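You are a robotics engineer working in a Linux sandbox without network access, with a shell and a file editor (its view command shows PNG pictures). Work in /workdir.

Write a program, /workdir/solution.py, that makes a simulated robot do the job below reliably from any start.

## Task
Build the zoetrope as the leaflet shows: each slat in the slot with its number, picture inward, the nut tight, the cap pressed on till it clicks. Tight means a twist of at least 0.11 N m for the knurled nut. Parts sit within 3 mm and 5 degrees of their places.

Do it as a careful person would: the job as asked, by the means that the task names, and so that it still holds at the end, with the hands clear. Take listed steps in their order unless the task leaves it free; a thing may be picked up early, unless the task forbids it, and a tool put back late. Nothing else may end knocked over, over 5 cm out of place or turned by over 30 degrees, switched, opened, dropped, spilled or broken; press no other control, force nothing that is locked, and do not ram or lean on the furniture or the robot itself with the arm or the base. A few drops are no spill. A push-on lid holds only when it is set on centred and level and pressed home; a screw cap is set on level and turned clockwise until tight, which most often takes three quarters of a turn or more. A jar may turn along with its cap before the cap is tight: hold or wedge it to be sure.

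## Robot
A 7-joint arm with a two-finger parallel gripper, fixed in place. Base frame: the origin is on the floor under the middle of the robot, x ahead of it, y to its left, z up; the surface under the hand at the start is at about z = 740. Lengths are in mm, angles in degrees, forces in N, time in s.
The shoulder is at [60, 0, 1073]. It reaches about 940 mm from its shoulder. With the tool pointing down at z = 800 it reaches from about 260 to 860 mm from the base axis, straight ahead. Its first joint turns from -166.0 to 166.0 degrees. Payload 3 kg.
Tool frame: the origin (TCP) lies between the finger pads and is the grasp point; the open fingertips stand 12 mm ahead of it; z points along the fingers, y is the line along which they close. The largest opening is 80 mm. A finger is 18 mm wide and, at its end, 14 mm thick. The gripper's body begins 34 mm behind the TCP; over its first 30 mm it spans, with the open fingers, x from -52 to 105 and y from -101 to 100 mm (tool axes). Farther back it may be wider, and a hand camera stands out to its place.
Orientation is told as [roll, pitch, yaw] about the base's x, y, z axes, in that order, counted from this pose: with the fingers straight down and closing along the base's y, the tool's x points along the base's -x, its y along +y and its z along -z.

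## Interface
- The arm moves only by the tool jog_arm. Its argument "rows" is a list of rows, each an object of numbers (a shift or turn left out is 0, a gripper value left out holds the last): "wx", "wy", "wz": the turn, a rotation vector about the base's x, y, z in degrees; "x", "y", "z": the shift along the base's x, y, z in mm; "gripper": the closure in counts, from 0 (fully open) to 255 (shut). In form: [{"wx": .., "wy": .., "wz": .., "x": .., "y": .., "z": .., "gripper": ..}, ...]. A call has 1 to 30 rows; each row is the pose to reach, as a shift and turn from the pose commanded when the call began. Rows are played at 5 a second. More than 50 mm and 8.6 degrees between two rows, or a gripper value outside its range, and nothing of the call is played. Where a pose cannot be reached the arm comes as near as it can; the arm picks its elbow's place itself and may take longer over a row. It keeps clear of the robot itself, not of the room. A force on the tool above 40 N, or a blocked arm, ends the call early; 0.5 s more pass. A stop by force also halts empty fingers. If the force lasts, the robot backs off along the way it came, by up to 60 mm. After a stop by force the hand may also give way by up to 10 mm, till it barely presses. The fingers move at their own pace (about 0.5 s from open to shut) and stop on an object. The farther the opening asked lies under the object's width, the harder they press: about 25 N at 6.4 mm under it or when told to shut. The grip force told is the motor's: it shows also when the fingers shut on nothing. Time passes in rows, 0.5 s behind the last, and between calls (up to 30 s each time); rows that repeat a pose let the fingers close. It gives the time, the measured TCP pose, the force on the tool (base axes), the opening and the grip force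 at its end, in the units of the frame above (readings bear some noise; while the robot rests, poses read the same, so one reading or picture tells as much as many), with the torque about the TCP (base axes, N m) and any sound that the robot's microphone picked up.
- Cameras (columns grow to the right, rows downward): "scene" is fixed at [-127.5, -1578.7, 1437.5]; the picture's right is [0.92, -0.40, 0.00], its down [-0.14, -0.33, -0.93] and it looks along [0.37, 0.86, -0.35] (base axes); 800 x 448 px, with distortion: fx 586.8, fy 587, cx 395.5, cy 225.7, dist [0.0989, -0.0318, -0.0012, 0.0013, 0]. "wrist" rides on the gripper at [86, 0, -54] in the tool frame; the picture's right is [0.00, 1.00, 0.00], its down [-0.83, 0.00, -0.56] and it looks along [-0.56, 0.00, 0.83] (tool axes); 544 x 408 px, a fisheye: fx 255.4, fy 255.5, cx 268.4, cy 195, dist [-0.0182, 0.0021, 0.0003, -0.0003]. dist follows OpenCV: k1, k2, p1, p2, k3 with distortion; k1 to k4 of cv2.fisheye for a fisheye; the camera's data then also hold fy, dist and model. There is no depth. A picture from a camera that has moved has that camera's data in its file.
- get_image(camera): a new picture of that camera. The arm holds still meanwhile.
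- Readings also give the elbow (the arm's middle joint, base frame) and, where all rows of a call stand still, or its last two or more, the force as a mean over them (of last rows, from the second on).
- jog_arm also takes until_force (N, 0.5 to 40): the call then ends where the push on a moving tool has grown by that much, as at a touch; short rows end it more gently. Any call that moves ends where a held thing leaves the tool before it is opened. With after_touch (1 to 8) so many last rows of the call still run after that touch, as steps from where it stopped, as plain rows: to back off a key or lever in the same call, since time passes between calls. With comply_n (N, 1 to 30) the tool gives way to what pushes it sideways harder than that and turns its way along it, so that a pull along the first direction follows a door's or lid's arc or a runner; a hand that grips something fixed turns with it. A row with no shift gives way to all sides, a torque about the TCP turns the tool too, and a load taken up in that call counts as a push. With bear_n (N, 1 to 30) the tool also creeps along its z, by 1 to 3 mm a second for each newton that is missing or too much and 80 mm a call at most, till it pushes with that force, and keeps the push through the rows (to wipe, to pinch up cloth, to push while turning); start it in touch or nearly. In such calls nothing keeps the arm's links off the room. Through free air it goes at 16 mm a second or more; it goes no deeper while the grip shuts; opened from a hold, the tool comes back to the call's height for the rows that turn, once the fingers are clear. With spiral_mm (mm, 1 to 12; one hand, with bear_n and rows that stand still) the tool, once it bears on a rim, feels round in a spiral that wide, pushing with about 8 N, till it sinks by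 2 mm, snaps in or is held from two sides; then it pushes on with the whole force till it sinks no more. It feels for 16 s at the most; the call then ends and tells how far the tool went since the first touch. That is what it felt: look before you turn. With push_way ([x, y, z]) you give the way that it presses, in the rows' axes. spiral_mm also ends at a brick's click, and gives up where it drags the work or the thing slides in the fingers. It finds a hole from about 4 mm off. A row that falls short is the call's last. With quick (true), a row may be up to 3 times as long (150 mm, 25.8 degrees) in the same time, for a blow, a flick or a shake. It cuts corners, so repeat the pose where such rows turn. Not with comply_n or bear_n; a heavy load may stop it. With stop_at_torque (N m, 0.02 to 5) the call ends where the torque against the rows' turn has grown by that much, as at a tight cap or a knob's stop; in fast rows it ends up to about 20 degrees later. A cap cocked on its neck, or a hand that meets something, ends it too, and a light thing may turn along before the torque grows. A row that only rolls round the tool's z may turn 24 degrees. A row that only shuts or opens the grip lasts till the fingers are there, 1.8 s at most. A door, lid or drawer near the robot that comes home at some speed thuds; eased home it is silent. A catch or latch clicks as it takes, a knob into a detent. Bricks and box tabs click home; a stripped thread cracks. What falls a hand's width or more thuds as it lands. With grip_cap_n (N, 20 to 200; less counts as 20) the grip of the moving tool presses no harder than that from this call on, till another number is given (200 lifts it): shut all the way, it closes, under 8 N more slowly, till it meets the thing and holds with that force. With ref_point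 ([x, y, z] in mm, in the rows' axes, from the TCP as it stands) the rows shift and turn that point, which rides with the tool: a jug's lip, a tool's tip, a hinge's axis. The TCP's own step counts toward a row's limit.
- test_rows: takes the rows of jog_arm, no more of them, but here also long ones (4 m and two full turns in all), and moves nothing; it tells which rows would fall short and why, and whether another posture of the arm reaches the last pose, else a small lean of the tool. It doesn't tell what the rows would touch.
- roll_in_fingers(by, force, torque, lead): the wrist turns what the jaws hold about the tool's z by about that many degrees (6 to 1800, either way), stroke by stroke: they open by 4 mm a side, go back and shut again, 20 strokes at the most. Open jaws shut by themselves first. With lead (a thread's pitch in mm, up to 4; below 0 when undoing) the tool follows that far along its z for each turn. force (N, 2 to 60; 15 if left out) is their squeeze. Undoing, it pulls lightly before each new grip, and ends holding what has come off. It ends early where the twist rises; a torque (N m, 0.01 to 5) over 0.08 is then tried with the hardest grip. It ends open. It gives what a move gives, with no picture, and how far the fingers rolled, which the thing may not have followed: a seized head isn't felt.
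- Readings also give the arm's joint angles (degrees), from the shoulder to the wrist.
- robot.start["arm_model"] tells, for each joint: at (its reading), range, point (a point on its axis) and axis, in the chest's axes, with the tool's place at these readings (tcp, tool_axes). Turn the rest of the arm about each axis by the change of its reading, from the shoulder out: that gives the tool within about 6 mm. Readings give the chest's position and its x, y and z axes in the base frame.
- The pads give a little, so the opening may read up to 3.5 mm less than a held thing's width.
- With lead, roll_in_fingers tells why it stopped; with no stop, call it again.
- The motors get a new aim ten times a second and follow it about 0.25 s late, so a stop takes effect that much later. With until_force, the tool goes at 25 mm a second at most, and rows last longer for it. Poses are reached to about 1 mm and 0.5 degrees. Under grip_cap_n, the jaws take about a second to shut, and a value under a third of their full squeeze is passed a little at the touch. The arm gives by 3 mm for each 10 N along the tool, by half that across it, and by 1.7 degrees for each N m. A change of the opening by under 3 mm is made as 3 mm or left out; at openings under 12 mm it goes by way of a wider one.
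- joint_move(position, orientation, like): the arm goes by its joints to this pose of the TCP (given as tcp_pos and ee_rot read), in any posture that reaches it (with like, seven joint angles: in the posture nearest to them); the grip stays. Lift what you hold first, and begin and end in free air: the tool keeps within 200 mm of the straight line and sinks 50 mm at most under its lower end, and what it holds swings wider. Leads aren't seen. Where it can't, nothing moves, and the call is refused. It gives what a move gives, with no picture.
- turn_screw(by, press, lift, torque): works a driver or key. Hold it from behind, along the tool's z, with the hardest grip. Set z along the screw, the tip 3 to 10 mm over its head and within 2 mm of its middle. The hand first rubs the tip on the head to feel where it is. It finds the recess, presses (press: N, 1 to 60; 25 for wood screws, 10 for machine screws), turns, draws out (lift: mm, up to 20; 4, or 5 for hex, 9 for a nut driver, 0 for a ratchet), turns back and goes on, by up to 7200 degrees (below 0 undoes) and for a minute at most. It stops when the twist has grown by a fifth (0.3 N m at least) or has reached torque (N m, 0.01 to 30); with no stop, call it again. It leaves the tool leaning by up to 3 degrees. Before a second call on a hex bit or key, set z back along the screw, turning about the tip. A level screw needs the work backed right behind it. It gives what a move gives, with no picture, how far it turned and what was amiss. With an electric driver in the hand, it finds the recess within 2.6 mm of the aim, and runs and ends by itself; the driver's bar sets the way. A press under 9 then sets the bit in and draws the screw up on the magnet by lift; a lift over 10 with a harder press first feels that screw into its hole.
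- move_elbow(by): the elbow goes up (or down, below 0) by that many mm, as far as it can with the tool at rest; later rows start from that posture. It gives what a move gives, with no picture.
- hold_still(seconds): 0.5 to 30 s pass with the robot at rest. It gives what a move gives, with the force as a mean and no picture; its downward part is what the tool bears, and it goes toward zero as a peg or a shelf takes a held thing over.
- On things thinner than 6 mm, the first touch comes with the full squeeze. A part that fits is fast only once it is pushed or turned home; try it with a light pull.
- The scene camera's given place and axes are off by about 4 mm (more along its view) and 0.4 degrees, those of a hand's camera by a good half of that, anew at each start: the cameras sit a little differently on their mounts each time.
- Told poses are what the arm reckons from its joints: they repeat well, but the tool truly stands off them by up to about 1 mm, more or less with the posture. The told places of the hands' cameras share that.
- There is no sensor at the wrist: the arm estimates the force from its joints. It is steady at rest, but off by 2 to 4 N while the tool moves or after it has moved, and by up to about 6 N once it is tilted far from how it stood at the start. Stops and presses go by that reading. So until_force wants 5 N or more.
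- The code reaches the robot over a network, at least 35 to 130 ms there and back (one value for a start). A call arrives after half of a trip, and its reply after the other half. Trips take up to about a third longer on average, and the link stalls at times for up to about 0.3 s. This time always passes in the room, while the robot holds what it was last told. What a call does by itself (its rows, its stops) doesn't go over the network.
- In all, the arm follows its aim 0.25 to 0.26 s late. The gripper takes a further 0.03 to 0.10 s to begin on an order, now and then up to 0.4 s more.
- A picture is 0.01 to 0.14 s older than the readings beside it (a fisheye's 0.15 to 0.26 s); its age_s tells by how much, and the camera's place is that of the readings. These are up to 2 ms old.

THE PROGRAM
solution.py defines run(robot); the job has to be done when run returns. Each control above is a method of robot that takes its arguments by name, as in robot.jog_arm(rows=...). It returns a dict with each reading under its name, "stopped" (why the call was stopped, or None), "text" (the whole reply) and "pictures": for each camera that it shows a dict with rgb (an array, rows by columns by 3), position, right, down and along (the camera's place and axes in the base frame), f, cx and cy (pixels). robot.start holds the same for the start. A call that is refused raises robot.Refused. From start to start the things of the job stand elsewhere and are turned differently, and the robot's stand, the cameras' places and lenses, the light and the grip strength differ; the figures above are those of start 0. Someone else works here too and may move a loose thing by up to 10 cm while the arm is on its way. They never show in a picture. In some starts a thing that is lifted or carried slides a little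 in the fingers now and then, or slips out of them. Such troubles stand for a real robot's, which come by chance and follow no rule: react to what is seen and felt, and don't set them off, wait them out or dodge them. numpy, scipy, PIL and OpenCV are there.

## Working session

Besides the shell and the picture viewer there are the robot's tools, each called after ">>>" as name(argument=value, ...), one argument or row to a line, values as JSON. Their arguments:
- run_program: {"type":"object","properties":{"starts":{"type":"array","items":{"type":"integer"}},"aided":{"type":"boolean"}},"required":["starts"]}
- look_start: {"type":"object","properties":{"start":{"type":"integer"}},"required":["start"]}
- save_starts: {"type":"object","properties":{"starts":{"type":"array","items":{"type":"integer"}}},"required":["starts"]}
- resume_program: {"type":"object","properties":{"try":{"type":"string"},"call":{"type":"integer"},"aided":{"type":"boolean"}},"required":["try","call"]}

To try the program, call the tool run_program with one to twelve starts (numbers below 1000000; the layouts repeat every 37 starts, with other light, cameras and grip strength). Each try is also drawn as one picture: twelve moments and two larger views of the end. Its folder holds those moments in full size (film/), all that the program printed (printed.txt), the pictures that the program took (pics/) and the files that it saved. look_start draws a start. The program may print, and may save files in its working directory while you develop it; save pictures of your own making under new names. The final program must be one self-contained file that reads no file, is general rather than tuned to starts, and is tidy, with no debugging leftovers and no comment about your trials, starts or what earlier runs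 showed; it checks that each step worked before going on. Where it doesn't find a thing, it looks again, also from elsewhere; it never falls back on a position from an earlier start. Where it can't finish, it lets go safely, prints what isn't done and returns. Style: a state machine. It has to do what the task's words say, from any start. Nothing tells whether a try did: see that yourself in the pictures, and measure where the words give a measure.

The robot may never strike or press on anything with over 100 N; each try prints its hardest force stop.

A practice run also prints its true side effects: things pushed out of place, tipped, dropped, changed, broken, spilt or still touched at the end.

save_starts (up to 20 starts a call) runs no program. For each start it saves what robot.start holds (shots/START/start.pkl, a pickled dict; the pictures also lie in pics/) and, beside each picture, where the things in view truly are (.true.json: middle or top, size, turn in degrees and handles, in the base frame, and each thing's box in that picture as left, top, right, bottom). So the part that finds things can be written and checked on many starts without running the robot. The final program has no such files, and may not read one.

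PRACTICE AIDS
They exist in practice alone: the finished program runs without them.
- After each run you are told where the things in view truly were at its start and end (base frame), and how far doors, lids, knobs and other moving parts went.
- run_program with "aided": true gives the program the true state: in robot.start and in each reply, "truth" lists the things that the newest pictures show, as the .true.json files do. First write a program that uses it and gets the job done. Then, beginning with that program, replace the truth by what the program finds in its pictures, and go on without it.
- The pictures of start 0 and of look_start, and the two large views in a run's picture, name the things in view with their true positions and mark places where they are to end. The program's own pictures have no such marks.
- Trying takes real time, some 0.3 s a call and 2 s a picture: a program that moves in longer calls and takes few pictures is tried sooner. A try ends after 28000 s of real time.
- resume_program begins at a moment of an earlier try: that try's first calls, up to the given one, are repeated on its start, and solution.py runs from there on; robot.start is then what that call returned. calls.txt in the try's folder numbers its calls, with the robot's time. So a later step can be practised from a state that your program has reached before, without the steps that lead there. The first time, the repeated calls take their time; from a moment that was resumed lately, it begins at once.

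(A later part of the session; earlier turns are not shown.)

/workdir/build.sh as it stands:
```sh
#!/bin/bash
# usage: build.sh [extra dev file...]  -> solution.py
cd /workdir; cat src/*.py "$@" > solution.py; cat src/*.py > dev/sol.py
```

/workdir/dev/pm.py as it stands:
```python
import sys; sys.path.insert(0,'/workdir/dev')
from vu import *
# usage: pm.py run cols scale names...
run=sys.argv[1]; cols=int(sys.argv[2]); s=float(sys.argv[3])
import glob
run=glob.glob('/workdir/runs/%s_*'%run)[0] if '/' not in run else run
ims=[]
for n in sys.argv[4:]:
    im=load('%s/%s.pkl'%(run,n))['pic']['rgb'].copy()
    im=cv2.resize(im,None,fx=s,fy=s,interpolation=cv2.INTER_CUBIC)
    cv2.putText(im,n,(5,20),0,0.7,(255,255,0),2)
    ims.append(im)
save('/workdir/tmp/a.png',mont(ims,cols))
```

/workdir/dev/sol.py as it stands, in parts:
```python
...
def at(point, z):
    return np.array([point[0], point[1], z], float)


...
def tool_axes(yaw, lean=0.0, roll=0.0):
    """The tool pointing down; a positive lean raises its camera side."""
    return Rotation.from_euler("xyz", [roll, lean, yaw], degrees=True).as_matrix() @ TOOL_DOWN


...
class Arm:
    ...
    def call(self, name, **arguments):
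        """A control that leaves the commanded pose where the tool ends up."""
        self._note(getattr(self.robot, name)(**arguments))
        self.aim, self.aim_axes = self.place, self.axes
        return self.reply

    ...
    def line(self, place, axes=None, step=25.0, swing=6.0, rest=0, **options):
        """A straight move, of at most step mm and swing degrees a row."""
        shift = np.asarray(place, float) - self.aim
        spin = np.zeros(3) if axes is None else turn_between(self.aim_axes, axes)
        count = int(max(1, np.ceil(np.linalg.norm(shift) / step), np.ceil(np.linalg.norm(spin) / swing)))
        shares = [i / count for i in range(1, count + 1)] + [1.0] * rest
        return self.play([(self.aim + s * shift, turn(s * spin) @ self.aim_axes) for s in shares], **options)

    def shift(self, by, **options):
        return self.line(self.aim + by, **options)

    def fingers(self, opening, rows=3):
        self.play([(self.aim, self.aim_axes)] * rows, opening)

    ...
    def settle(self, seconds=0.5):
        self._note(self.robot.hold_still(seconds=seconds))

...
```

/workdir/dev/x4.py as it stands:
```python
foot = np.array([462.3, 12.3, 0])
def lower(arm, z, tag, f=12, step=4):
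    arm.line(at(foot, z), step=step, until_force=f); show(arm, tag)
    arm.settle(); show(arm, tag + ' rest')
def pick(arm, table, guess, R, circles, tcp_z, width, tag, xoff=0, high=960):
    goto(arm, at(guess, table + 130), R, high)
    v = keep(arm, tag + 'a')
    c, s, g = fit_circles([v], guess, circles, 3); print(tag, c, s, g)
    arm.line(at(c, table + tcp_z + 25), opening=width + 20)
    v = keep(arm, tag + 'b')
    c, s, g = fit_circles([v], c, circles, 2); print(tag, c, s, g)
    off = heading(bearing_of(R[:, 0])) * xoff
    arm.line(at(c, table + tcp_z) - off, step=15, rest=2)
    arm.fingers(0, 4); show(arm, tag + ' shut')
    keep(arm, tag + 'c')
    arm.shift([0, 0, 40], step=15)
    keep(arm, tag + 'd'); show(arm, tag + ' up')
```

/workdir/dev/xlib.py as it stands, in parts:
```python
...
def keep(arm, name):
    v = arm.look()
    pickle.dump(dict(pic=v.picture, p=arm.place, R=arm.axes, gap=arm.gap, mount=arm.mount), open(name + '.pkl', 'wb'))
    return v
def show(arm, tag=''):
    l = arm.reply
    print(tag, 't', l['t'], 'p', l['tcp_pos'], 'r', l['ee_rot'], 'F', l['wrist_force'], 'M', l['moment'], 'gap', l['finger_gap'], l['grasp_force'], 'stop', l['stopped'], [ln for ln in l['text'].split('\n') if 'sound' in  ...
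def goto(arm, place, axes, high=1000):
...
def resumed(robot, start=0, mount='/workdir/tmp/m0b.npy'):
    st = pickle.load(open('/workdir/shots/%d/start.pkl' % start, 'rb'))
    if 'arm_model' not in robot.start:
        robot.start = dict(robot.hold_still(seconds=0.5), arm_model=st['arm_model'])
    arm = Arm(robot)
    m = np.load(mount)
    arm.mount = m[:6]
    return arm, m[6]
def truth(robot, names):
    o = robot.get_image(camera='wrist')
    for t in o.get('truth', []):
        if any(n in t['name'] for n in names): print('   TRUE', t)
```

>>> resume_program(
  try="runs/018_start0",
  call=201,
  aided=true,
)

```text
start 0: the program ran to its end; ended at 267 s after 39 calls; force stops 1, the hardest at 40 N; side effects: zoetrope foot is still touched; picture: runs/019_start0/film.png
truly, at the start (base frame, mm): iron foot middle [463.0, 12.0, 809.0], turned 15.0 degrees; wooden column middle [498.0, 369.0, 758.0], turned -89.0 degrees; thrust bearing middle [677.0, 202.0, 745.0], turned 76.0 degrees; slotted drum disk middle [396.0, 229.0, 757.0], turned -88.0 degrees; nylon collar middle [635.0, -464.0, 744.0], turned -85.0 degrees; picture slat middle [554.0, -214.0, 794.0], turned -84.0 degrees; picture slat middle [565.0, 363.0, 794.0], turned -90.0 degrees; picture slat middle [564.0, -317.0, 794.0], turned -84.0 degrees; picture slat middle [565.0, 259.0, 794.0], turned -90.0 degrees; picture slat middle [565.0, 155.0, 794.0], turned -90.0 degrees; picture slat middle [575.0, -421.0, 794.0], turned -84.0 degrees; picture slat middle [565.0, 415.0, 794.0], turned -90.0 degrees; picture slat middle [559.0, -266.0, 794.0], turned -84.0 degrees; picture slat middle [565.0, 207.0, 794.0], turned -90.0 degrees; picture slat middle [570.0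, -369.0, 794.0], turned -84.0 degrees; picture slat middle [565.0, 311.0, 794.0], turned -90.0 degrees
truly, at the end (base frame, mm): iron foot middle [462.0, 13.0, 809.0], turned 15.0 degrees; wooden column middle [462.0, 13.0, 780.0], turned -180.0 degrees; slotted drum disk middle [462.0, 13.0, 825.0], turned -118.0 degrees; nylon collar middle [462.0, 13.0, 846.0], turned -90.0 degrees; picture slat middle [554.0, -214.0, 794.0], turned -84.0 degrees; picture slat middle [565.0, 363.0, 794.0], turned -90.0 degrees; picture slat middle [564.0, -317.0, 794.0], turned -84.0 degrees; picture slat middle [565.0, 259.0, 794.0], turned -90.0 degrees; picture slat middle [565.0, 155.0, 794.0], turned -90.0 degrees; picture slat middle [575.0, -421.0, 794.0], turned -84.0 degrees; picture slat middle [565.0, 415.0, 794.0], turned -90.0 degrees; picture slat middle [559.0, -266.0, 794.0], turned -84.0 degrees; picture slat middle [565.0, 207.0, 794.0], turned -90.0 degrees; picture slat middle [570.0, -369.0, 794.0], turned -84.0 degrees; picture slat middle [565.0, 311.0, 794.0], turned -90.0 degrees; picture slat middle [548.0, -162.0, 794.0], turned -84.0 degrees
 254.9 p [462.9, 12.7, 889.8] r [0.1, -0.2, 90.0] F [-0.5, 1.1, -0.2] M [-0.31, -0.13, 0.08] gap 0.0 18.8 stop None []
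t: 258.3
tcp_pos: [462.9, 12.6, 889.8]
ee_rot: [0.1, -0.2, 90.0]
wrist_force: [-0.5, 1.2, -0.2]
mean force: [-0.54, 1.17, -0.17]
moment: [-0.32, -0.14, 0.09]
finger_gap: 0.0
grasp_force: 20.0
joint angles: [2.4, -4.3, -0.7, 155.6, 0.2, 28.7, -88.5]
elbow: [119.2, 2.1, 1394.0]
chest position: [-0.2, -0.1, 1073.0]
chest axes: [[1.0, 0.0, 0.0], [0.0, 1.0, 0.0], [0.0, 0.0, 1.0]]
stops so far: 1, the hardest at 40 N
fingers rolled: 0.0
strokes: 0
stopped: the jaws are shut, and hold nothing
   TRUE {'name': 'iron foot', 'centre': [462.0, 13.0, 809.0], 'size': [134.0, 134.0, 137.0], 'yaw': 15.0, 'tilt': 0, 'foot_top_z': [740.0, 877.0]}
   TRUE {'name': 'slotted drum disk', 'centre': [462.0, 13.0, 825.0], 'size': [201.0, 201.0, 34.0], 'yaw': -118.0, 'tilt': 0, 'foot_top_z': [808.0, 842.0]}
t: 261.8
tcp_pos: [462.9, 12.6, 889.8]
ee_rot: [0.1, -0.2, 90.0]
wrist_force: [-0.5, 1.2, -0.1]
mean force: [-0.53, 1.15, -0.16]
moment: [-0.31, -0.13, 0.1]
finger_gap: 0.0
grasp_force: 19.5
joint angles: [2.4, -4.3, -0.7, 155.6, 0.2, 28.7, -88.5]
elbow: [119.2, 2.1, 1394.0]
chest position: [-0.2, -0.1, 1073.0]
chest axes: [[1.0, 0.0, 0.0], [0.0, 1.0, 0.0], [0.0, 0.0, 1.0]]
stops so far: 1, the hardest at 40 N
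fingers rolled: 0.0
strokes: 0
stopped: the jaws are shut, and hold nothing
   TRUE {'name': 'iron foot', 'centre': [462.0, 13.0, 809.0], 'size': [134.0, 134.0, 137.0], 'yaw': 15.0, 'tilt': 0, 'foot_top_z': [740.0, 877.0]}
   TRUE {'name': 'slotted drum disk', 'centre': [462.0, 13.0, 825.0], 'size': [201.0, 201.0, 34.0], 'yaw': -118.0, 'tilt': 0, 'foot_top_z': [808.0, 842.0]}
t: 265.2
tcp_pos: [462.9, 12.6, 889.8]
ee_rot: [0.1, -0.2, 90.0]
wrist_force: [-0.6, 1.1, -0.2]
mean force: [-0.57, 1.17, -0.17]
moment: [-0.33, -0.12, 0.07]
finger_gap: 0.0
grasp_force: 20.1
joint angles: [2.4, -4.3, -0.7, 155.6, 0.2, 28.7, -88.5]
elbow: [119.2, 2.1, 1394.0]
chest position: [-0.2, -0.1, 1073.0]
chest axes: [[1.0, 0.0, 0.0], [0.0, 1.0, 0.0], [0.0, 0.0, 1.0]]
stops so far: 1, the hardest at 40 N
fingers rolled: 0.0
strokes: 0
stopped: the jaws are shut, and hold nothing
   TRUE {'name': 'iron foot', 'centre': [462.0, 13.0, 809.0], 'size': [134.0, 134.0, 137.0], 'yaw': 15.0, 'tilt': 0, 'foot_top_z': [740.0, 877.0]}
   TRUE {'name': 'slotted drum disk', 'centre': [462.0, 13.0, 825.0], 'size': [201.0, 201.0, 34.0], 'yaw': -118.0, 'tilt': 0, 'foot_top_z': [808.0, 842.0]}
```

```bash
cd /workdir && cut -c1-330 runs/019_start0/printed.txt | grep -v "^chest\|^elbow"; python3 dev/pm.py 019 3 1.0 nd n1 n2 r0 r1 r2
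```

```text
n [ 399.87 -426.71] [np.float64(0.0), np.float64(0.0)] [ 0. -0.]
n [ 398.59 -428.42] [np.float64(0.1), np.float64(0.0)] [-0.  0.]
n shut t 241.2 p [398.6, -427.9, 752.7] r [0.2, -0.1, 0.2] F [-0.7, 0.9, 0.0] M [-0.35, 0.06, 0.21] gap 0.0 19.3 stop None []
n up t 244.7 p [398.5, -428.2, 793.0] r [0.2, -0.1, 0.2] F [-1.7, 0.9, -0.2] M [-0.28, -0.08, 0.1] gap 0.0 19.7 stop None []
t: 244.7
tcp_pos: [398.5, -428.2, 793.0]
ee_rot: [0.2, -0.1, 0.2]
wrist_force: [-1.7, 0.9, -0.2]
mean force: [-1.63, 0.86, -0.26]
moment: [-0.28, -0.08, 0.1]
finger_gap: 0.0
grasp_force: 19.7
joint angles: [-50.4, 28.0, -1.1, 127.0, 1.7, 25.1, -53.2]
stops so far: 1, the hardest at 40 N
over t 250.6 p [462.3, 12.6, 896.7] r [0.1, -0.2, 90.0] F [-0.7, 0.6, 0.0] M [-0.14, -0.18, 0.2] gap 0.0 19.5 stop None []
nut t 252.6 p [462.8, 12.6, 889.8] r [0.1, -0.2, 90.0] F [-0.7, 1.1, -0.2] M [-0.31, -0.13, 0.08] gap 0.0 19.7 stop stopped in row 7: the force on the tool changed by as much as was asked; the commanded pose now lies on the row's line, as far along as the tool got []
nut rest t 253.8 p [462.9, 12.6, 889.8] r [0.1, -0.2, 90.1] F [-0.5, 1.2, -0.1] M [-0.32, -0.13, 0.08] gap 0.0 20.1 stop None []
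 t 254.9 p [462.9, 12.7, 889.8] r [0.1, -0.2, 90.0] F [-0.5, 1.1, -0.2] M [-0.31, -0.13, 0.08] gap 0.0 18.8 stop None []
t: 258.3
tcp_pos: [462.9, 12.6, 889.8]
ee_rot: [0.1, -0.2, 90.0]
wrist_force: [-0.5, 1.2, -0.2]
mean force: [-0.54, 1.17, -0.17]
moment: [-0.32, -0.14, 0.09]
finger_gap: 0.0
grasp_force: 20.0
joint angles: [2.4, -4.3, -0.7, 155.6, 0.2, 28.7, -88.5]
stops so far: 1, the hardest at 40 N
fingers rolled: 0.0
strokes: 0
stopped: the jaws are shut, and hold nothing
   TRUE {'name': 'iron foot', 'centre': [462.0, 13.0, 809.0], 'size': [134.0, 134.0, 137.0], 'yaw': 15.0, 'tilt': 0, 'foot_top_z': [740.0, 877.0]}
   TRUE {'name': 'slotted drum disk', 'centre': [462.0, 13.0, 825.0], 'size': [201.0, 201.0, 34.0], 'yaw': -118.0, 'tilt': 0, 'foot_top_z': [808.0, 842.0]}
t: 261.8
tcp_pos: [462.9, 12.6, 889.8]
ee_rot: [0.1, -0.2, 90.0]
wrist_force: [-0.5, 1.2, -0.1]
mean force: [-0.53, 1.15, -0.16]
moment: [-0.31, -0.13, 0.1]
finger_gap: 0.0
grasp_force: 19.5
joint angles: [2.4, -4.3, -0.7, 155.6, 0.2, 28.7, -88.5]
stops so far: 1, the hardest at 40 N
fingers rolled: 0.0
strokes: 0
stopped: the jaws are shut, and hold nothing
   TRUE {'name': 'iron foot', 'centre': [462.0, 13.0, 809.0], 'size': [134.0, 134.0, 137.0], 'yaw': 15.0, 'tilt': 0, 'foot_top_z': [740.0, 877.0]}
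   TRUE {'name': 'slotted drum disk', 'centre': [462.0, 13.0, 825.0], 'size': [201.0, 201.0, 34.0], 'yaw': -118.0, 'tilt': 0, 'foot_top_z': [808.0, 842.0]}
t: 265.2
tcp_pos: [462.9, 12.6, 889.8]
ee_rot: [0.1, -0.2, 90.0]
wrist_force: [-0.6, 1.1, -0.2]
mean force: [-0.57, 1.17, -0.17]
moment: [-0.33, -0.12, 0.07]
finger_gap: 0.0
grasp_force: 20.1
joint angles: [2.4, -4.3, -0.7, 155.6, 0.2, 28.7, -88.5]
stops so far: 1, the hardest at 40 N
fingers rolled: 0.0
strokes: 0
stopped: the jaws are shut, and hold nothing
   TRUE {'name': 'iron foot', 'centre': [462.0, 13.0, 809.0], 'size': [134.0, 134.0, 137.0], 'yaw': 15.0, 'tilt': 0, 'foot_top_z': [740.0, 877.0]}
   TRUE {'name': 'slotted drum disk', 'centre': [462.0, 13.0, 825.0], 'size': [201.0, 201.0, 34.0], 'yaw': -118.0, 'tilt': 0, 'foot_top_z': [808.0, 842.0]}
```

View /workdir/tmp/a.png

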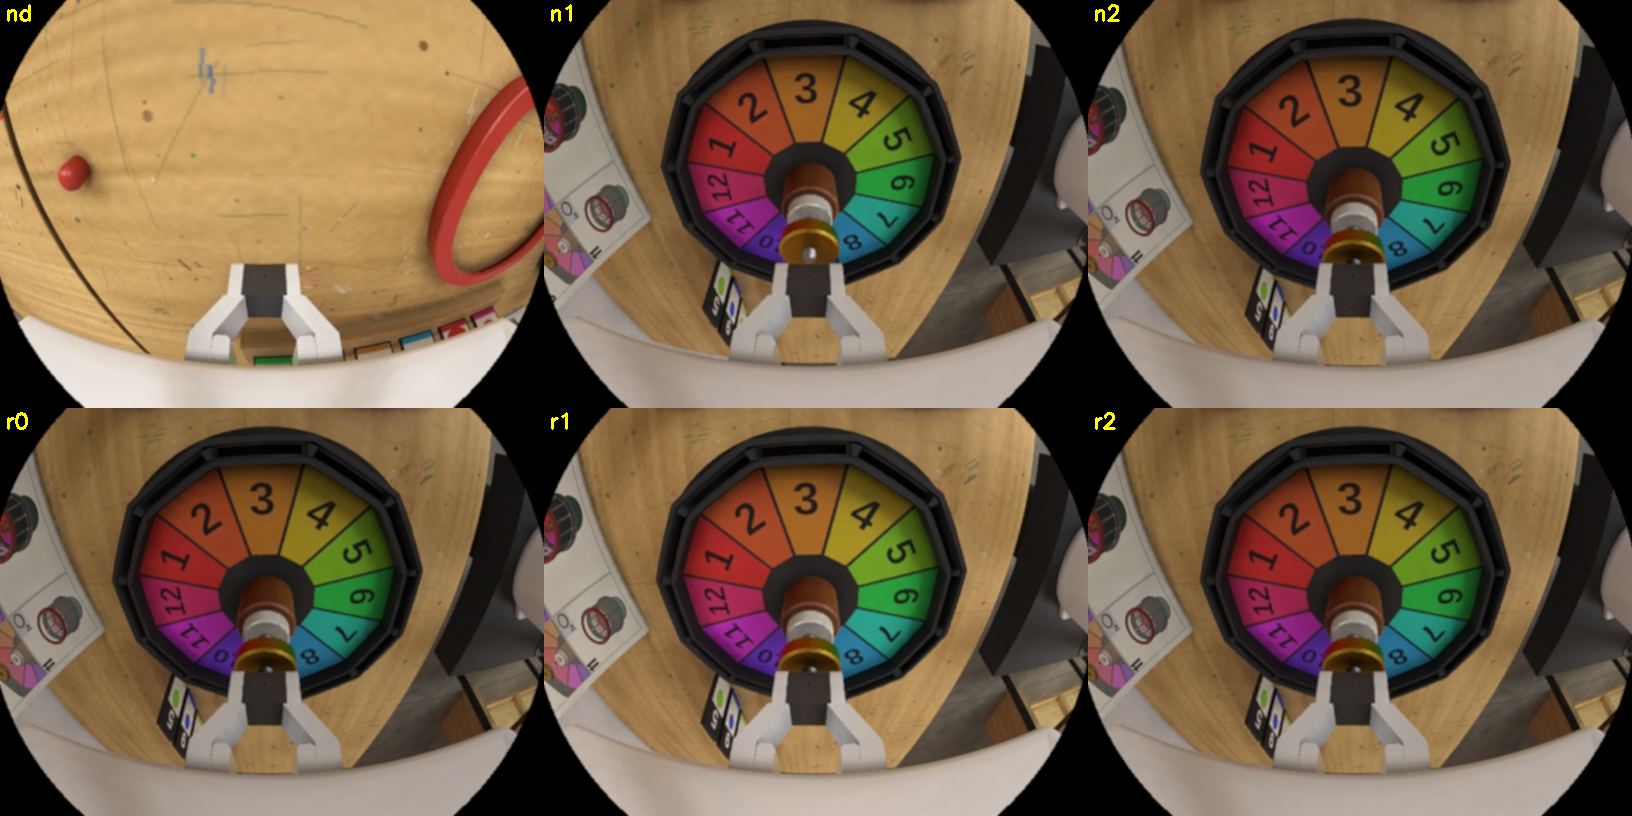

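```bash
cd /workdir && tail -3 runs/019_start0/calls.txt && cat > dev/x5.py <<'EOF'
def brief(r): print('   ', [l for l in r['text'].split('\n') if not l.startswith(('chest','elbow','joint','mean','t:'))])
def run(robot):
    arm, table = resumed(robot)
    table = 739.5
    R = tool_axes(90, 0)
    arm.line(at(foot, 915), opening=44); keep(arm, 'a')
    truth(robot, ['nut'])
    arm.line(at(foot, 870), step=10)
    keep(arm, 'b')
    arm.settle()
    for k in range(3):
        r = arm.call('roll_in_fingers', by=720, force=15, torque=0.16, lead=1.0)
        brief(r)
        keep(arm, 'r%d' % k)
        truth(robot, ['nut', 'foot', 'disk'])
EOF
./build.sh dev/xlib.py dev/x4.py dev/x5.py
```

```text
238 266.3 s hold_still
239 266.4 s get_image
240 266.5 s get_image
```

>>> resume_program(
  try="runs/019_start0",
  call=238,
  aided=true,
)

```text
start 0: the program ran to its end; ended at 421 s after 20 calls; force stops 0; side effects: none; picture: runs/020_start0/film.png
truly, at the start (base frame, mm): iron foot middle [463.0, 12.0, 809.0], turned 15.0 degrees; wooden column middle [498.0, 369.0, 758.0], turned -89.0 degrees; thrust bearing middle [677.0, 202.0, 745.0], turned 76.0 degrees; slotted drum disk middle [396.0, 229.0, 757.0], turned -88.0 degrees; nylon collar middle [635.0, -464.0, 744.0], turned -85.0 degrees; picture slat middle [554.0, -214.0, 794.0], turned -84.0 degrees; picture slat middle [565.0, 363.0, 794.0], turned -90.0 degrees; picture slat middle [564.0, -317.0, 794.0], turned -84.0 degrees; picture slat middle [565.0, 259.0, 794.0], turned -90.0 degrees; picture slat middle [565.0, 155.0, 794.0], turned -90.0 degrees; picture slat middle [575.0, -421.0, 794.0], turned -84.0 degrees; picture slat middle [565.0, 415.0, 794.0],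 turned -90.0 degrees; picture slat middle [559.0, -266.0, 794.0], turned -84.0 degrees; picture slat middle [565.0, 207.0, 794.0], turned -90.0 degrees; picture slat middle [570.0, -369.0, 794.0], turned -84.0 degrees; picture slat middle [565.0, 311.0, 794.0], turned -90.0 degrees
truly, at the end (base frame, mm): iron foot middle [462.0, 13.0, 809.0], turned 15.0 degrees; wooden column middle [462.0, 13.0, 780.0], turned -180.0 degrees; slotted drum disk middle [462.0, 13.0, 825.0], turned -118.0 degrees; nylon collar middle [462.0, 13.0, 846.0], turned -90.0 degrees; picture slat middle [554.0, -214.0, 794.0], turned -84.0 degrees; picture slat middle [564.0, -317.0, 794.0], turned -84.0 degrees; picture slat middle [565.0, 259.0, 794.0], turned -90.0 degrees; picture slat middle [565.0, 155.0, 794.0], turned -90.0 degrees; picture slat middle [575.0, -421.0, 794.0], turned -84.0 degrees; picture slat middle [559.0, -266.0, 794.0], turned -84.0 degrees; picture slat middle [565.0, 207.0, 794.0], turned -90.0 degrees; picture slat middle [570.0, -369.0, 794.0], turned -84.0 degrees; picture slat middle [548.0, -162.0, 794.0], turned -84.0 degrees; rim hoop middle [384.0, -223.0, 747.0], turned -6.0 degrees; knurled nut middle [462.0, 13.0, 860.0], turned 164.0 degrees; spindle cap middle [366.0, -538.0, 749.0], turned -173.0 degrees
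    ['tcp_pos: [461.9, 12.9, 868.6]', 'ee_rot: [0.1, -0.6, -90.3]', 'wrist_force: [-1.1, 0.9, -0.1]', 'moment: [-0.46, -0.3, -0.01]', 'finger_gap: 40.6', 'grasp_force: 0.1', 'stops so far: 1, the hardest at 40 N', 'fingers rolled: 720.0', 'strokes: 5']
   TRUE {'name': 'iron foot', 'centre': [462.0, 13.0, 809.0], 'size': [134.0, 134.0, 137.0], 'yaw': 15.0, 'tilt': 0, 'foot_top_z': [740.0, 877.0]}
   TRUE {'name': 'slotted drum disk', 'centre': [462.0, 13.0, 825.0], 'size': [201.0, 201.0, 34.0], 'yaw': -118.0, 'tilt': 0, 'foot_top_z': [808.0, 842.0]}
   TRUE {'name': 'knurled nut', 'centre': [462.0, 13.0, 863.0], 'size': [28.0, 28.0, 14.0], 'yaw': 157.0, 'tilt': 0, 'foot_top_z': [856.0, 870.0]}
    ['tcp_pos: [462.0, 13.0, 866.5]', 'ee_rot: [-0.8, -0.8, -90.7]', 'wrist_force: [-0.8, 0.7, -0.4]', 'moment: [-0.22, -0.33, -0.02]', 'finger_gap: 40.8', 'grasp_force: 0.0', 'stops so far: 1, the hardest at 40 N', 'fingers rolled: 720.0', 'strokes: 5']
   TRUE {'name': 'iron foot', 'centre': [462.0, 13.0, 809.0], 'size': [134.0, 134.0, 137.0], 'yaw': 15.0, 'tilt': 0, 'foot_top_z': [740.0, 877.0]}
   TRUE {'name': 'slotted drum disk', 'centre': [462.0, 13.0, 825.0], 'size': [201.0, 201.0, 34.0], 'yaw': -118.0, 'tilt': 0, 'foot_top_z': [808.0, 842.0]}
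   TRUE {'name': 'knurled nut', 'centre': [462.0, 13.0, 861.0], 'size': [28.0, 28.0, 14.0], 'yaw': 157.0, 'tilt': 0, 'foot_top_z': [854.0, 868.0]}
    ['tcp_pos: [462.0, 12.7, 863.2]', 'ee_rot: [-1.1, 0.3, -38.3]', 'wrist_force: [-0.2, 1.7, -0.7]', 'moment: [-0.33, -0.2, 0.05]', 'finger_gap: 40.6', 'grasp_force: 0.0', 'stops so far: 1, the hardest at 40 N', 'fingers rolled: 686.0', 'strokes: 6', 'stopped: the twist at the wrist rose to the torque asked for']
   TRUE {'name': 'iron foot', 'centre': [462.0, 13.0, 809.0], 'size': [134.0, 134.0, 137.0], 'yaw': 15.0, 'tilt': 0, 'foot_top_z': [740.0, 877.0]}
   TRUE {'name': 'slotted drum disk', 'centre': [462.0, 13.0, 825.0], 'size': [201.0, 201.0, 34.0], 'yaw': -118.0, 'tilt': 0, 'foot_top_z': [808.0, 842.0]}
   TRUE {'name': 'knurled nut', 'centre': [462.0, 13.0, 860.0], 'size': [28.0, 28.0, 14.0], 'yaw': 164.0, 'tilt': 0, 'foot_top_z': [853.0, 867.0]}
```

```bash
cd /workdir && head -2 runs/020_start0/printed.txt | cut -c1-250; tail -20 runs/020_start0/calls.txt; python3 dev/pm.py 020 3 1.0 a b r0 r1 r2
```

```text
    ['tcp_pos: [461.9, 12.9, 868.6]', 'ee_rot: [0.1, -0.6, -90.3]', 'wrist_force: [-1.1, 0.9, -0.1]', 'moment: [-0.46, -0.3, -0.01]', 'finger_gap: 40.6', 'grasp_force: 0.1', 'stops so far: 1, the hardest at 40 N', 'fingers rolled: 720.0', 'strokes: 5
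   TRUE {'name': 'iron foot', 'centre': [462.0, 13.0, 809.0], 'size': [134.0, 134.0, 137.0], 'yaw': 15.0, 'tilt': 0, 'foot_top_z': [740.0, 877.0]}
239 267.3 s jog_arm
240 268.4 s hold_still
241 268.5 s get_image
242 268.6 s get_image
243 270.3 s jog_arm
244 271.4 s hold_still
245 271.5 s get_image
246 272.6 s hold_still
247 313.1 s roll_in_fingers
248 314.2 s hold_still
249 314.4 s get_image
250 314.5 s get_image
251 362.2 s roll_in_fingers
252 363.3 s hold_still
253 363.4 s get_image
254 363.5 s get_image
255 419.5 s roll_in_fingers
256 420.6 s hold_still
257 420.7 s get_image
258 420.8 s get_image
```

View /workdir/tmp/a.png

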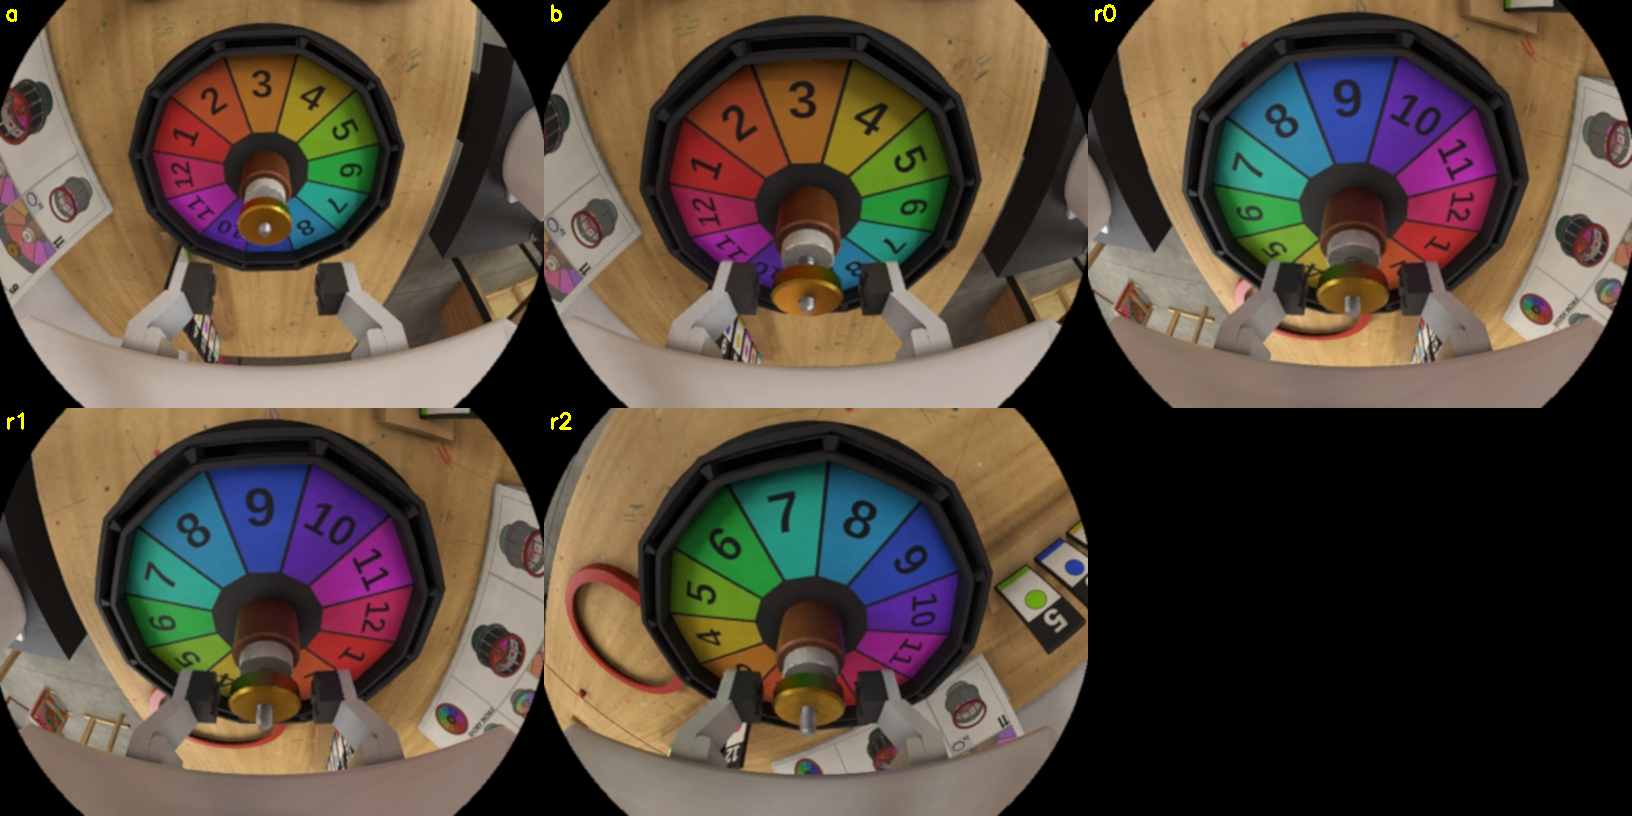

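```bash
cd /workdir && cat > dev/x6.py <<'EOF'
def yaws(robot):
    o = robot.get_image(camera='wrist')
    return [(t['name'][-4:], t['yaw']) for t in o['truth'] if any(n in t['name'] for n in ('nut', 'foot', 'disk'))]
def run(robot):
    arm, table = resumed(robot)
    yaw = arm.reply['ee_rot'][2]
    arm.line(at([462.1, 12.8], 867), tool_axes(yaw))
    arm.settle(1); print('open', arm.reply['moment'])
    arm.fingers(0, 4)
    arm.settle(1); print('shut', arm.reply['moment'], arm.gap, yaws(robot))
    for d in [-1, -2, -3, -4, -6, -8, -11, -14, -18, -24, -30, -28, -26, -24, -20, -15, -10, 0, 10, 20, 30, 45]:
        arm.line(arm.aim, tool_axes(yaw + d), swing=2)
        m = arm.reply['moment'][2]
        arm.settle(1); print(d, round(arm.reply['ee_rot'][2] - yaw, 1), m, arm.reply['moment'][2], yaws(robot), [l for l in arm.reply['text'].split('\n') if 'sound' in l])
EOF
./build.sh dev/xlib.py dev/x4.py dev/x6.py
```

```text
(no output)
```

>>> resume_program(
  try="runs/020_start0",
  call=256,
  aided=true,
)

```text
start 0: the program ran to its end; ended at 490 s after 71 calls; force stops 0; side effects: zoetrope nut is still touched; picture: runs/021_start0/film.png
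truly, at the start (base frame, mm): iron foot middle [463.0, 12.0, 809.0], turned 15.0 degrees; wooden column middle [498.0, 369.0, 758.0], turned -89.0 degrees; thrust bearing middle [677.0, 202.0, 745.0], turned 76.0 degrees; slotted drum disk middle [396.0, 229.0, 757.0], turned -88.0 degrees; nylon collar middle [635.0, -464.0, 744.0], turned -85.0 degrees; picture slat middle [554.0, -214.0, 794.0], turned -84.0 degrees; picture slat middle [565.0, 363.0, 794.0], turned -90.0 degrees; picture slat middle [564.0, -317.0, 794.0], turned -84.0 degrees; picture slat middle [565.0, 259.0, 794.0], turned -90.0 degrees; picture slat middle [565.0, 155.0, 794.0], turned -90.0 degrees; picture slat middle [575.0, -421.0, 794.0], turned -84.0 degrees; picture slat middle [565.0, 415.0, 794.0], turned -90.0 degrees; picture slat middle [559.0, -266.0, 794.0], turned -84.0 degrees; picture slat middle [565.0, 207.0, 794.0], turned -90.0 degrees; picture slat middle [570.0, -369.0, 794.0], turned -84.0 degrees; picture slat middle [565.0, 311.0, 794.0], turned -90.0 degrees
truly, at the end (base frame, mm): iron foot middle [462.0, 13.0, 809.0], turned -7.0 degrees; wooden column middle [462.0, 13.0, 780.0], turned 159.0 degrees; slotted drum disk middle [462.0, 13.0, 825.0], turned -139.0 degrees; nylon collar middle [462.0, 13.0, 846.0], turned -111.0 degrees; picture slat middle [554.0, -214.0, 794.0], turned -84.0 degrees; picture slat middle [565.0, 363.0, 794.0], turned -90.0 degrees; picture slat middle [564.0, -317.0, 794.0], turned -84.0 degrees; picture slat middle [565.0, 259.0, 794.0], turned -90.0 degrees; picture slat middle [565.0, 155.0, 794.0], turned -90.0 degrees; picture slat middle [575.0, -421.0, 794.0], turned -84.0 degrees; picture slat middle [565.0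, 415.0, 794.0], turned -90.0 degrees; picture slat middle [559.0, -266.0, 794.0], turned -84.0 degrees; picture slat middle [565.0, 207.0, 794.0], turned -90.0 degrees; picture slat middle [570.0, -369.0, 794.0], turned -84.0 degrees; picture slat middle [565.0, 311.0, 794.0], turned -90.0 degrees; picture slat middle [548.0, -162.0, 794.0], turned -84.0 degrees
open [-0.11, -0.12, -0.05]
shut [-0.08, -0.06, -0.01] 25.5 [('foot', 15.0), ('disk', -118.0)]
-1 -0.7 0.09 0.08 [('foot', 15.0), ('disk', -118.0)] []
-2 -1.6 0.17 0.18 [('foot', 15.0), ('disk', -118.0)] []
-3 -2.5 0.17 0.16 [('foot', 15.0), ('disk', -118.0)] []
-4 -3.7 0.21 0.21 [('foot', 15.0), ('disk', -118.0)] []
-6 -5.5 0.35 0.33 [('foot', 15.0), ('disk', -118.0)] []
-8 -7.3 0.38 0.29 [('foot', 15.0), ('disk', -118.0)] []
-11 -10.5 0.34 0.18 [('foot', 12.0), ('disk', -121.0)] []
-14 -13.2 0.28 0.34 [('foot', 9.0), ('disk', -124.0)] []
-18 -17.5 0.47 0.44 [('foot', 5.0), ('disk', -128.0)] []
-24 -23.3 0.47 0.41 [('foot', -1.0), ('disk', -133.0)] []
-30 -29.2 0.41 0.37 [('foot', -7.0), ('disk', -139.0)] []
-28 -28.2 -0.12 -0.08 [('foot', -7.0), ('disk', -139.0)] []
-26 -26.3 -0.16 -0.13 [('foot', -7.0), ('disk', -139.0)] []
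-24 -24.1 -0.04 -0.02 [('foot', -7.0), ('disk', -139.0)] []
-20 -20.1 0.01 0.06 [('foot', -7.0), ('disk', -139.0)] []
-15 -15.3 -0.02 -0.03 [('foot', -7.0), ('disk', -139.0)] []
-10 -10.2 -0.06 -0.03 [('foot', -7.0), ('disk', -139.0)] []
0 0.2 -0.08 -0.1 [('foot', -7.0), ('disk', -139.0)] []
10 10.1 -0.01 0.01 [('foot', -7.0), ('disk', -139.0)] []
20 19.9 0.0 0.0 [('foot', -7.0), ('disk', -139.0)] []
30 29.8 -0.03 -0.02 [('foot', -7.0), ('disk', -139.0)] []
45 45.1 0.0 -0.01 [('foot', -7.0), ('disk', -139.0)] []
```

```bash
cd /workdir && cat runs/021_start0/printed.txt
```

```text
open [-0.11, -0.12, -0.05]
shut [-0.08, -0.06, -0.01] 25.5 [('foot', 15.0), ('disk', -118.0)]
-1 -0.7 0.09 0.08 [('foot', 15.0), ('disk', -118.0)] []
-2 -1.6 0.17 0.18 [('foot', 15.0), ('disk', -118.0)] []
-3 -2.5 0.17 0.16 [('foot', 15.0), ('disk', -118.0)] []
-4 -3.7 0.21 0.21 [('foot', 15.0), ('disk', -118.0)] []
-6 -5.5 0.35 0.33 [('foot', 15.0), ('disk', -118.0)] []
-8 -7.3 0.38 0.29 [('foot', 15.0), ('disk', -118.0)] []
-11 -10.5 0.34 0.18 [('foot', 12.0), ('disk', -121.0)] []
-14 -13.2 0.28 0.34 [('foot', 9.0), ('disk', -124.0)] []
-18 -17.5 0.47 0.44 [('foot', 5.0), ('disk', -128.0)] []
-24 -23.3 0.47 0.41 [('foot', -1.0), ('disk', -133.0)] []
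-30 -29.2 0.41 0.37 [('foot', -7.0), ('disk', -139.0)] []
-28 -28.2 -0.12 -0.08 [('foot', -7.0), ('disk', -139.0)] []
-26 -26.3 -0.16 -0.13 [('foot', -7.0), ('disk', -139.0)] []
-24 -24.1 -0.04 -0.02 [('foot', -7.0), ('disk', -139.0)] []
-20 -20.1 0.01 0.06 [('foot', -7.0), ('disk', -139.0)] []
-15 -15.3 -0.02 -0.03 [('foot', -7.0), ('disk', -139.0)] []
-10 -10.2 -0.06 -0.03 [('foot', -7.0), ('disk', -139.0)] []
0 0.2 -0.08 -0.1 [('foot', -7.0), ('disk', -139.0)] []
10 10.1 -0.01 0.01 [('foot', -7.0), ('disk', -139.0)] []
20 19.9 0.0 0.0 [('foot', -7.0), ('disk', -139.0)] []
30 29.8 -0.03 -0.02 [('foot', -7.0), ('disk', -139.0)] []
45 45.1 0.0 -0.01 [('foot', -7.0), ('disk', -139.0)] []
```

```bash
cd /workdir
cat > dev/x7.py <<'EOF'
def brief(r): print('   ', [l for l in r['text'].split('\n') if not l.startswith(('chest','elbow','joint','mean','t:','moment','ee_','stops'))])
def run(robot):
    arm, table = resumed(robot)
    table = 739.5
    foot = np.array([462.1, 12.8, 0])
    arm.line(at(foot, 900), opening=60)
    pick(arm, table, [366, -538], tool_axes(0, 0), [(9, table + 0), (9, table + 12)], 16, 18, 'k', 0)
    brief(arm.reply)
    goto(arm, at(foot, 877 + 16 + 6), tool_axes(90), 960); keep(arm, 'k1'); show(arm, 'over')
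    for k in range(22):
        arm.shift([0, 0, -1.5], rest=2)
        brief(arm.reply)
        if arm.force[2] > 30 or arm.reply['stopped']: break
    keep(arm, 'k2')
    arm.fingers(34); arm.line(at(foot, 920)); keep(arm, 'k3')
    truth(robot, ['cap'])
EOF
./build.sh dev/xlib.py dev/x4.py dev/x7.py
```

```text
(no output)
```

>>> resume_program(
  try="runs/020_start0",
  call=256,
  aided=true,
)

```text
start 0: the program ran to its end; ended at 471 s after 46 calls; force stops 0; side effects: none; picture: runs/022_start0/film.png
truly, at the start (base frame, mm): iron foot middle [463.0, 12.0, 809.0], turned 15.0 degrees; wooden column middle [498.0, 369.0, 758.0], turned -89.0 degrees; thrust bearing middle [677.0, 202.0, 745.0], turned 76.0 degrees; slotted drum disk middle [396.0, 229.0, 757.0], turned -88.0 degrees; nylon collar middle [635.0, -464.0, 744.0], turned -85.0 degrees; picture slat middle [554.0, -214.0, 794.0], turned -84.0 degrees; picture slat middle [565.0, 363.0, 794.0], turned -90.0 degrees; picture slat middle [564.0, -317.0, 794.0], turned -84.0 degrees; picture slat middle [565.0, 259.0, 794.0], turned -90.0 degrees; picture slat middle [565.0, 155.0, 794.0], turned -90.0 degrees; picture slat middle [575.0, -421.0, 794.0], turned -84.0 degrees; picture slat middle [565.0, 415.0, 794.0], turned -90.0 degrees; picture slat middle [559.0, -266.0, 794.0], turned -84.0 degrees; picture slat middle [565.0, 207.0, 794.0], turned -90.0 degrees; picture slat middle [570.0, -369.0, 794.0], turned -84.0 degrees; picture slat middle [565.0, 311.0, 794.0], turned -90.0 degrees
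truly, at the end (base frame, mm): iron foot middle [462.0, 13.0, 809.0], turned 15.0 degrees; wooden column middle [462.0, 13.0, 780.0], turned -180.0 degrees; slotted drum disk middle [462.0, 13.0, 825.0], turned -118.0 degrees; nylon collar middle [462.0, 13.0, 846.0], turned -90.0 degrees; picture slat middle [554.0, -214.0, 794.0], turned -84.0 degrees; picture slat middle [565.0, 363.0, 794.0], turned -90.0 degrees; picture slat middle [564.0, -317.0, 794.0], turned -84.0 degrees; picture slat middle [565.0, 259.0, 794.0], turned -90.0 degrees; picture slat middle [565.0, 155.0, 794.0], turned -90.0 degrees; picture slat middle [575.0, -421.0, 794.0], turned -84.0 degrees; picture slat middle [565.0, 415.0, 794.0], turned -90.0 degrees; picture slat middle [559.0, -266.0, 794.0], turned -84.0 degrees; picture slat middle [565.0, 207.0, 794.0], turned -90.0 degrees; picture slat middle [570.0, -369.0, 794.0], turned -84.0 degrees; picture slat middle [565.0, 311.0, 794.0], turned -90.0 degrees; picture slat middle [548.0, -162.0, 794.0], turned -84.0 degrees
] r [0.1, 0.0, 0.0] F [-0.7, 1.6, 0.7] M [-0.34, -0.18, 0.07] gap 16.9 25.2 stop None []
k up t 437.4 p [366.0, -537.9, 795.4] r [0.1, 0.0, 0.0] F [-0.8, 1.5, -0.9] M [-0.21, -0.33, -0.02] gap 16.9 24.7 stop None []
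    ['tcp_pos: [366.0, -537.9, 795.4]', 'wrist_force: [-0.8, 1.5, -0.9]', 'finger_gap: 16.9', 'grasp_force: 24.7']
over t 443.6 p [462.1, 12.7, 899.3] r [-0.1, -0.1, 90.0] F [-1.1, 1.1, 0.1] M [-0.32, -0.19, -0.01] gap 16.9 25.2 stop None []
    ['tcp_pos: [462.3, 12.6, 898.0]', 'wrist_force: [-0.4, 1.2, 0.4]', 'finger_gap: 16.9', 'grasp_force: 25.1']
    ['tcp_pos: [462.2, 12.7, 896.5]', 'wrist_force: [-1.1, 0.7, 1.0]', 'finger_gap: 16.9', 'grasp_force: 24.7']
    ['tcp_pos: [462.1, 12.4, 894.9]', 'wrist_force: [-0.9, 1.1, 0.4]', 'finger_gap: 16.9', 'grasp_force: 25.0']
    ['tcp_pos: [462.4, 12.4, 893.5]', 'wrist_force: [-0.2, 1.2, 0.9]', 'finger_gap: 16.9', 'grasp_force: 25.2']
    ['tcp_pos: [462.4, 12.5, 892.0]', 'wrist_force: [-1.3, 1.1, 0.8]', 'finger_gap: 16.9', 'grasp_force: 24.7']
    ['tcp_pos: [462.4, 12.6, 889.8]', 'wrist_force: [-0.4, 1.0, 0.8]', 'finger_gap: 16.9', 'grasp_force: 25.1']
    ['tcp_pos: [462.5, 12.7, 888.8]', 'wrist_force: [-0.8, 1.2, 0.5]', 'finger_gap: 16.9', 'grasp_force: 24.8']
    ['tcp_pos: [462.4, 12.5, 886.8]', 'wrist_force: [-1.0, 0.7, 0.0]', 'finger_gap: 16.9', 'grasp_force: 25.3']
    ['tcp_pos: [462.4, 12.6, 886.0]', 'wrist_force: [-0.8, 0.7, 0.5]', 'finger_gap: 16.9', 'grasp_force: 25.1']
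    ['tcp_pos: [462.4, 12.6, 885.1]', 'wrist_force: [-1.0, 0.7, 3.9]', 'finger_gap: 16.9', 'grasp_force: 25.3']
    ['tcp_pos: [462.4, 12.6, 885.1]', 'wrist_force: [-1.8, 0.7, 6.0]', 'finger_gap: 16.9', 'grasp_force: 24.7']
    ['tcp_pos: [462.5, 12.7, 885.0]', 'wrist_force: [-3.7, 0.6, 11.0]', 'finger_gap: 16.9', 'grasp_force: 24.9']
    ['tcp_pos: [462.4, 12.8, 885.0]', 'wrist_force: [-2.3, -0.3, 13.0]', 'finger_gap: 16.9', 'grasp_force: 25.1']
    ['tcp_pos: [462.5, 12.8, 884.9]', 'wrist_force: [-6.4, 0.5, 18.8]', 'finger_gap: 16.9', 'grasp_force: 25.0']
    ['tcp_pos: [462.5, 12.9, 884.9]', 'wrist_force: [-4.9, -0.8, 20.6]', 'finger_gap: 16.9', 'grasp_force: 24.9']
    ['tcp_pos: [462.5, 12.9, 884.8]', 'wrist_force: [-6.7, -1.0, 25.5]', 'finger_gap: 16.9', 'grasp_force: 24.7']
    ['tcp_pos: [462.3, 12.7, 883.7]', 'wrist_force: [-9.9, 0.4, 25.9]', 'finger_gap: 16.9', 'grasp_force: 25.0', 'heard: snap']
    ['tcp_pos: [462.3, 12.7, 883.7]', 'wrist_force: [-11.6, 0.7, 31.1]', 'finger_gap: 16.9', 'grasp_force: 24.5']
```

```bash
cd /workdir && head -14 runs/022_start0/printed.txt | cut -c1-200; python3 dev/pm.py 022 3 1.0 ka kb kc k1 k2 k3
```

```text
k [ 366.15 -538.35] [np.float64(0.5555555555555556), np.float64(0.16666666666666666)] [-0.12 -0.02]
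k [ 366.09 -538.19] [np.float64(0.6388888888888888), np.float64(0.4375)] [-0.07 -0.01]
k shut t 433.9 p [366.2, -537.8, 755.4] r [0.1, 0.0, 0.0] F [-0.7, 1.6, 0.7] M [-0.34, -0.18, 0.07] gap 16.9 25.2 stop None []
k up t 437.4 p [366.0, -537.9, 795.4] r [0.1, 0.0, 0.0] F [-0.8, 1.5, -0.9] M [-0.21, -0.33, -0.02] gap 16.9 24.7 stop None []
    ['tcp_pos: [366.0, -537.9, 795.4]', 'wrist_force: [-0.8, 1.5, -0.9]', 'finger_gap: 16.9', 'grasp_force: 24.7']
over t 443.6 p [462.1, 12.7, 899.3] r [-0.1, -0.1, 90.0] F [-1.1, 1.1, 0.1] M [-0.32, -0.19, -0.01] gap 16.9 25.2 stop None []
    ['tcp_pos: [462.3, 12.6, 898.0]', 'wrist_force: [-0.4, 1.2, 0.4]', 'finger_gap: 16.9', 'grasp_force: 25.1']
    ['tcp_pos: [462.2, 12.7, 896.5]', 'wrist_force: [-1.1, 0.7, 1.0]', 'finger_gap: 16.9', 'grasp_force: 24.7']
    ['tcp_pos: [462.1, 12.4, 894.9]', 'wrist_force: [-0.9, 1.1, 0.4]', 'finger_gap: 16.9', 'grasp_force: 25.0']
    ['tcp_pos: [462.4, 12.4, 893.5]', 'wrist_force: [-0.2, 1.2, 0.9]', 'finger_gap: 16.9', 'grasp_force: 25.2']
    ['tcp_pos: [462.4, 12.5, 892.0]', 'wrist_force: [-1.3, 1.1, 0.8]', 'finger_gap: 16.9', 'grasp_force: 24.7']
    ['tcp_pos: [462.4, 12.6, 889.8]', 'wrist_force: [-0.4, 1.0, 0.8]', 'finger_gap: 16.9', 'grasp_force: 25.1']
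    ['tcp_pos: [462.5, 12.7, 888.8]', 'wrist_force: [-0.8, 1.2, 0.5]', 'finger_gap: 16.9', 'grasp_force: 24.8']
    ['tcp_pos: [462.4, 12.5, 886.8]', 'wrist_force: [-1.0, 0.7, 0.0]', 'finger_gap: 16.9', 'grasp_force: 25.3']
```

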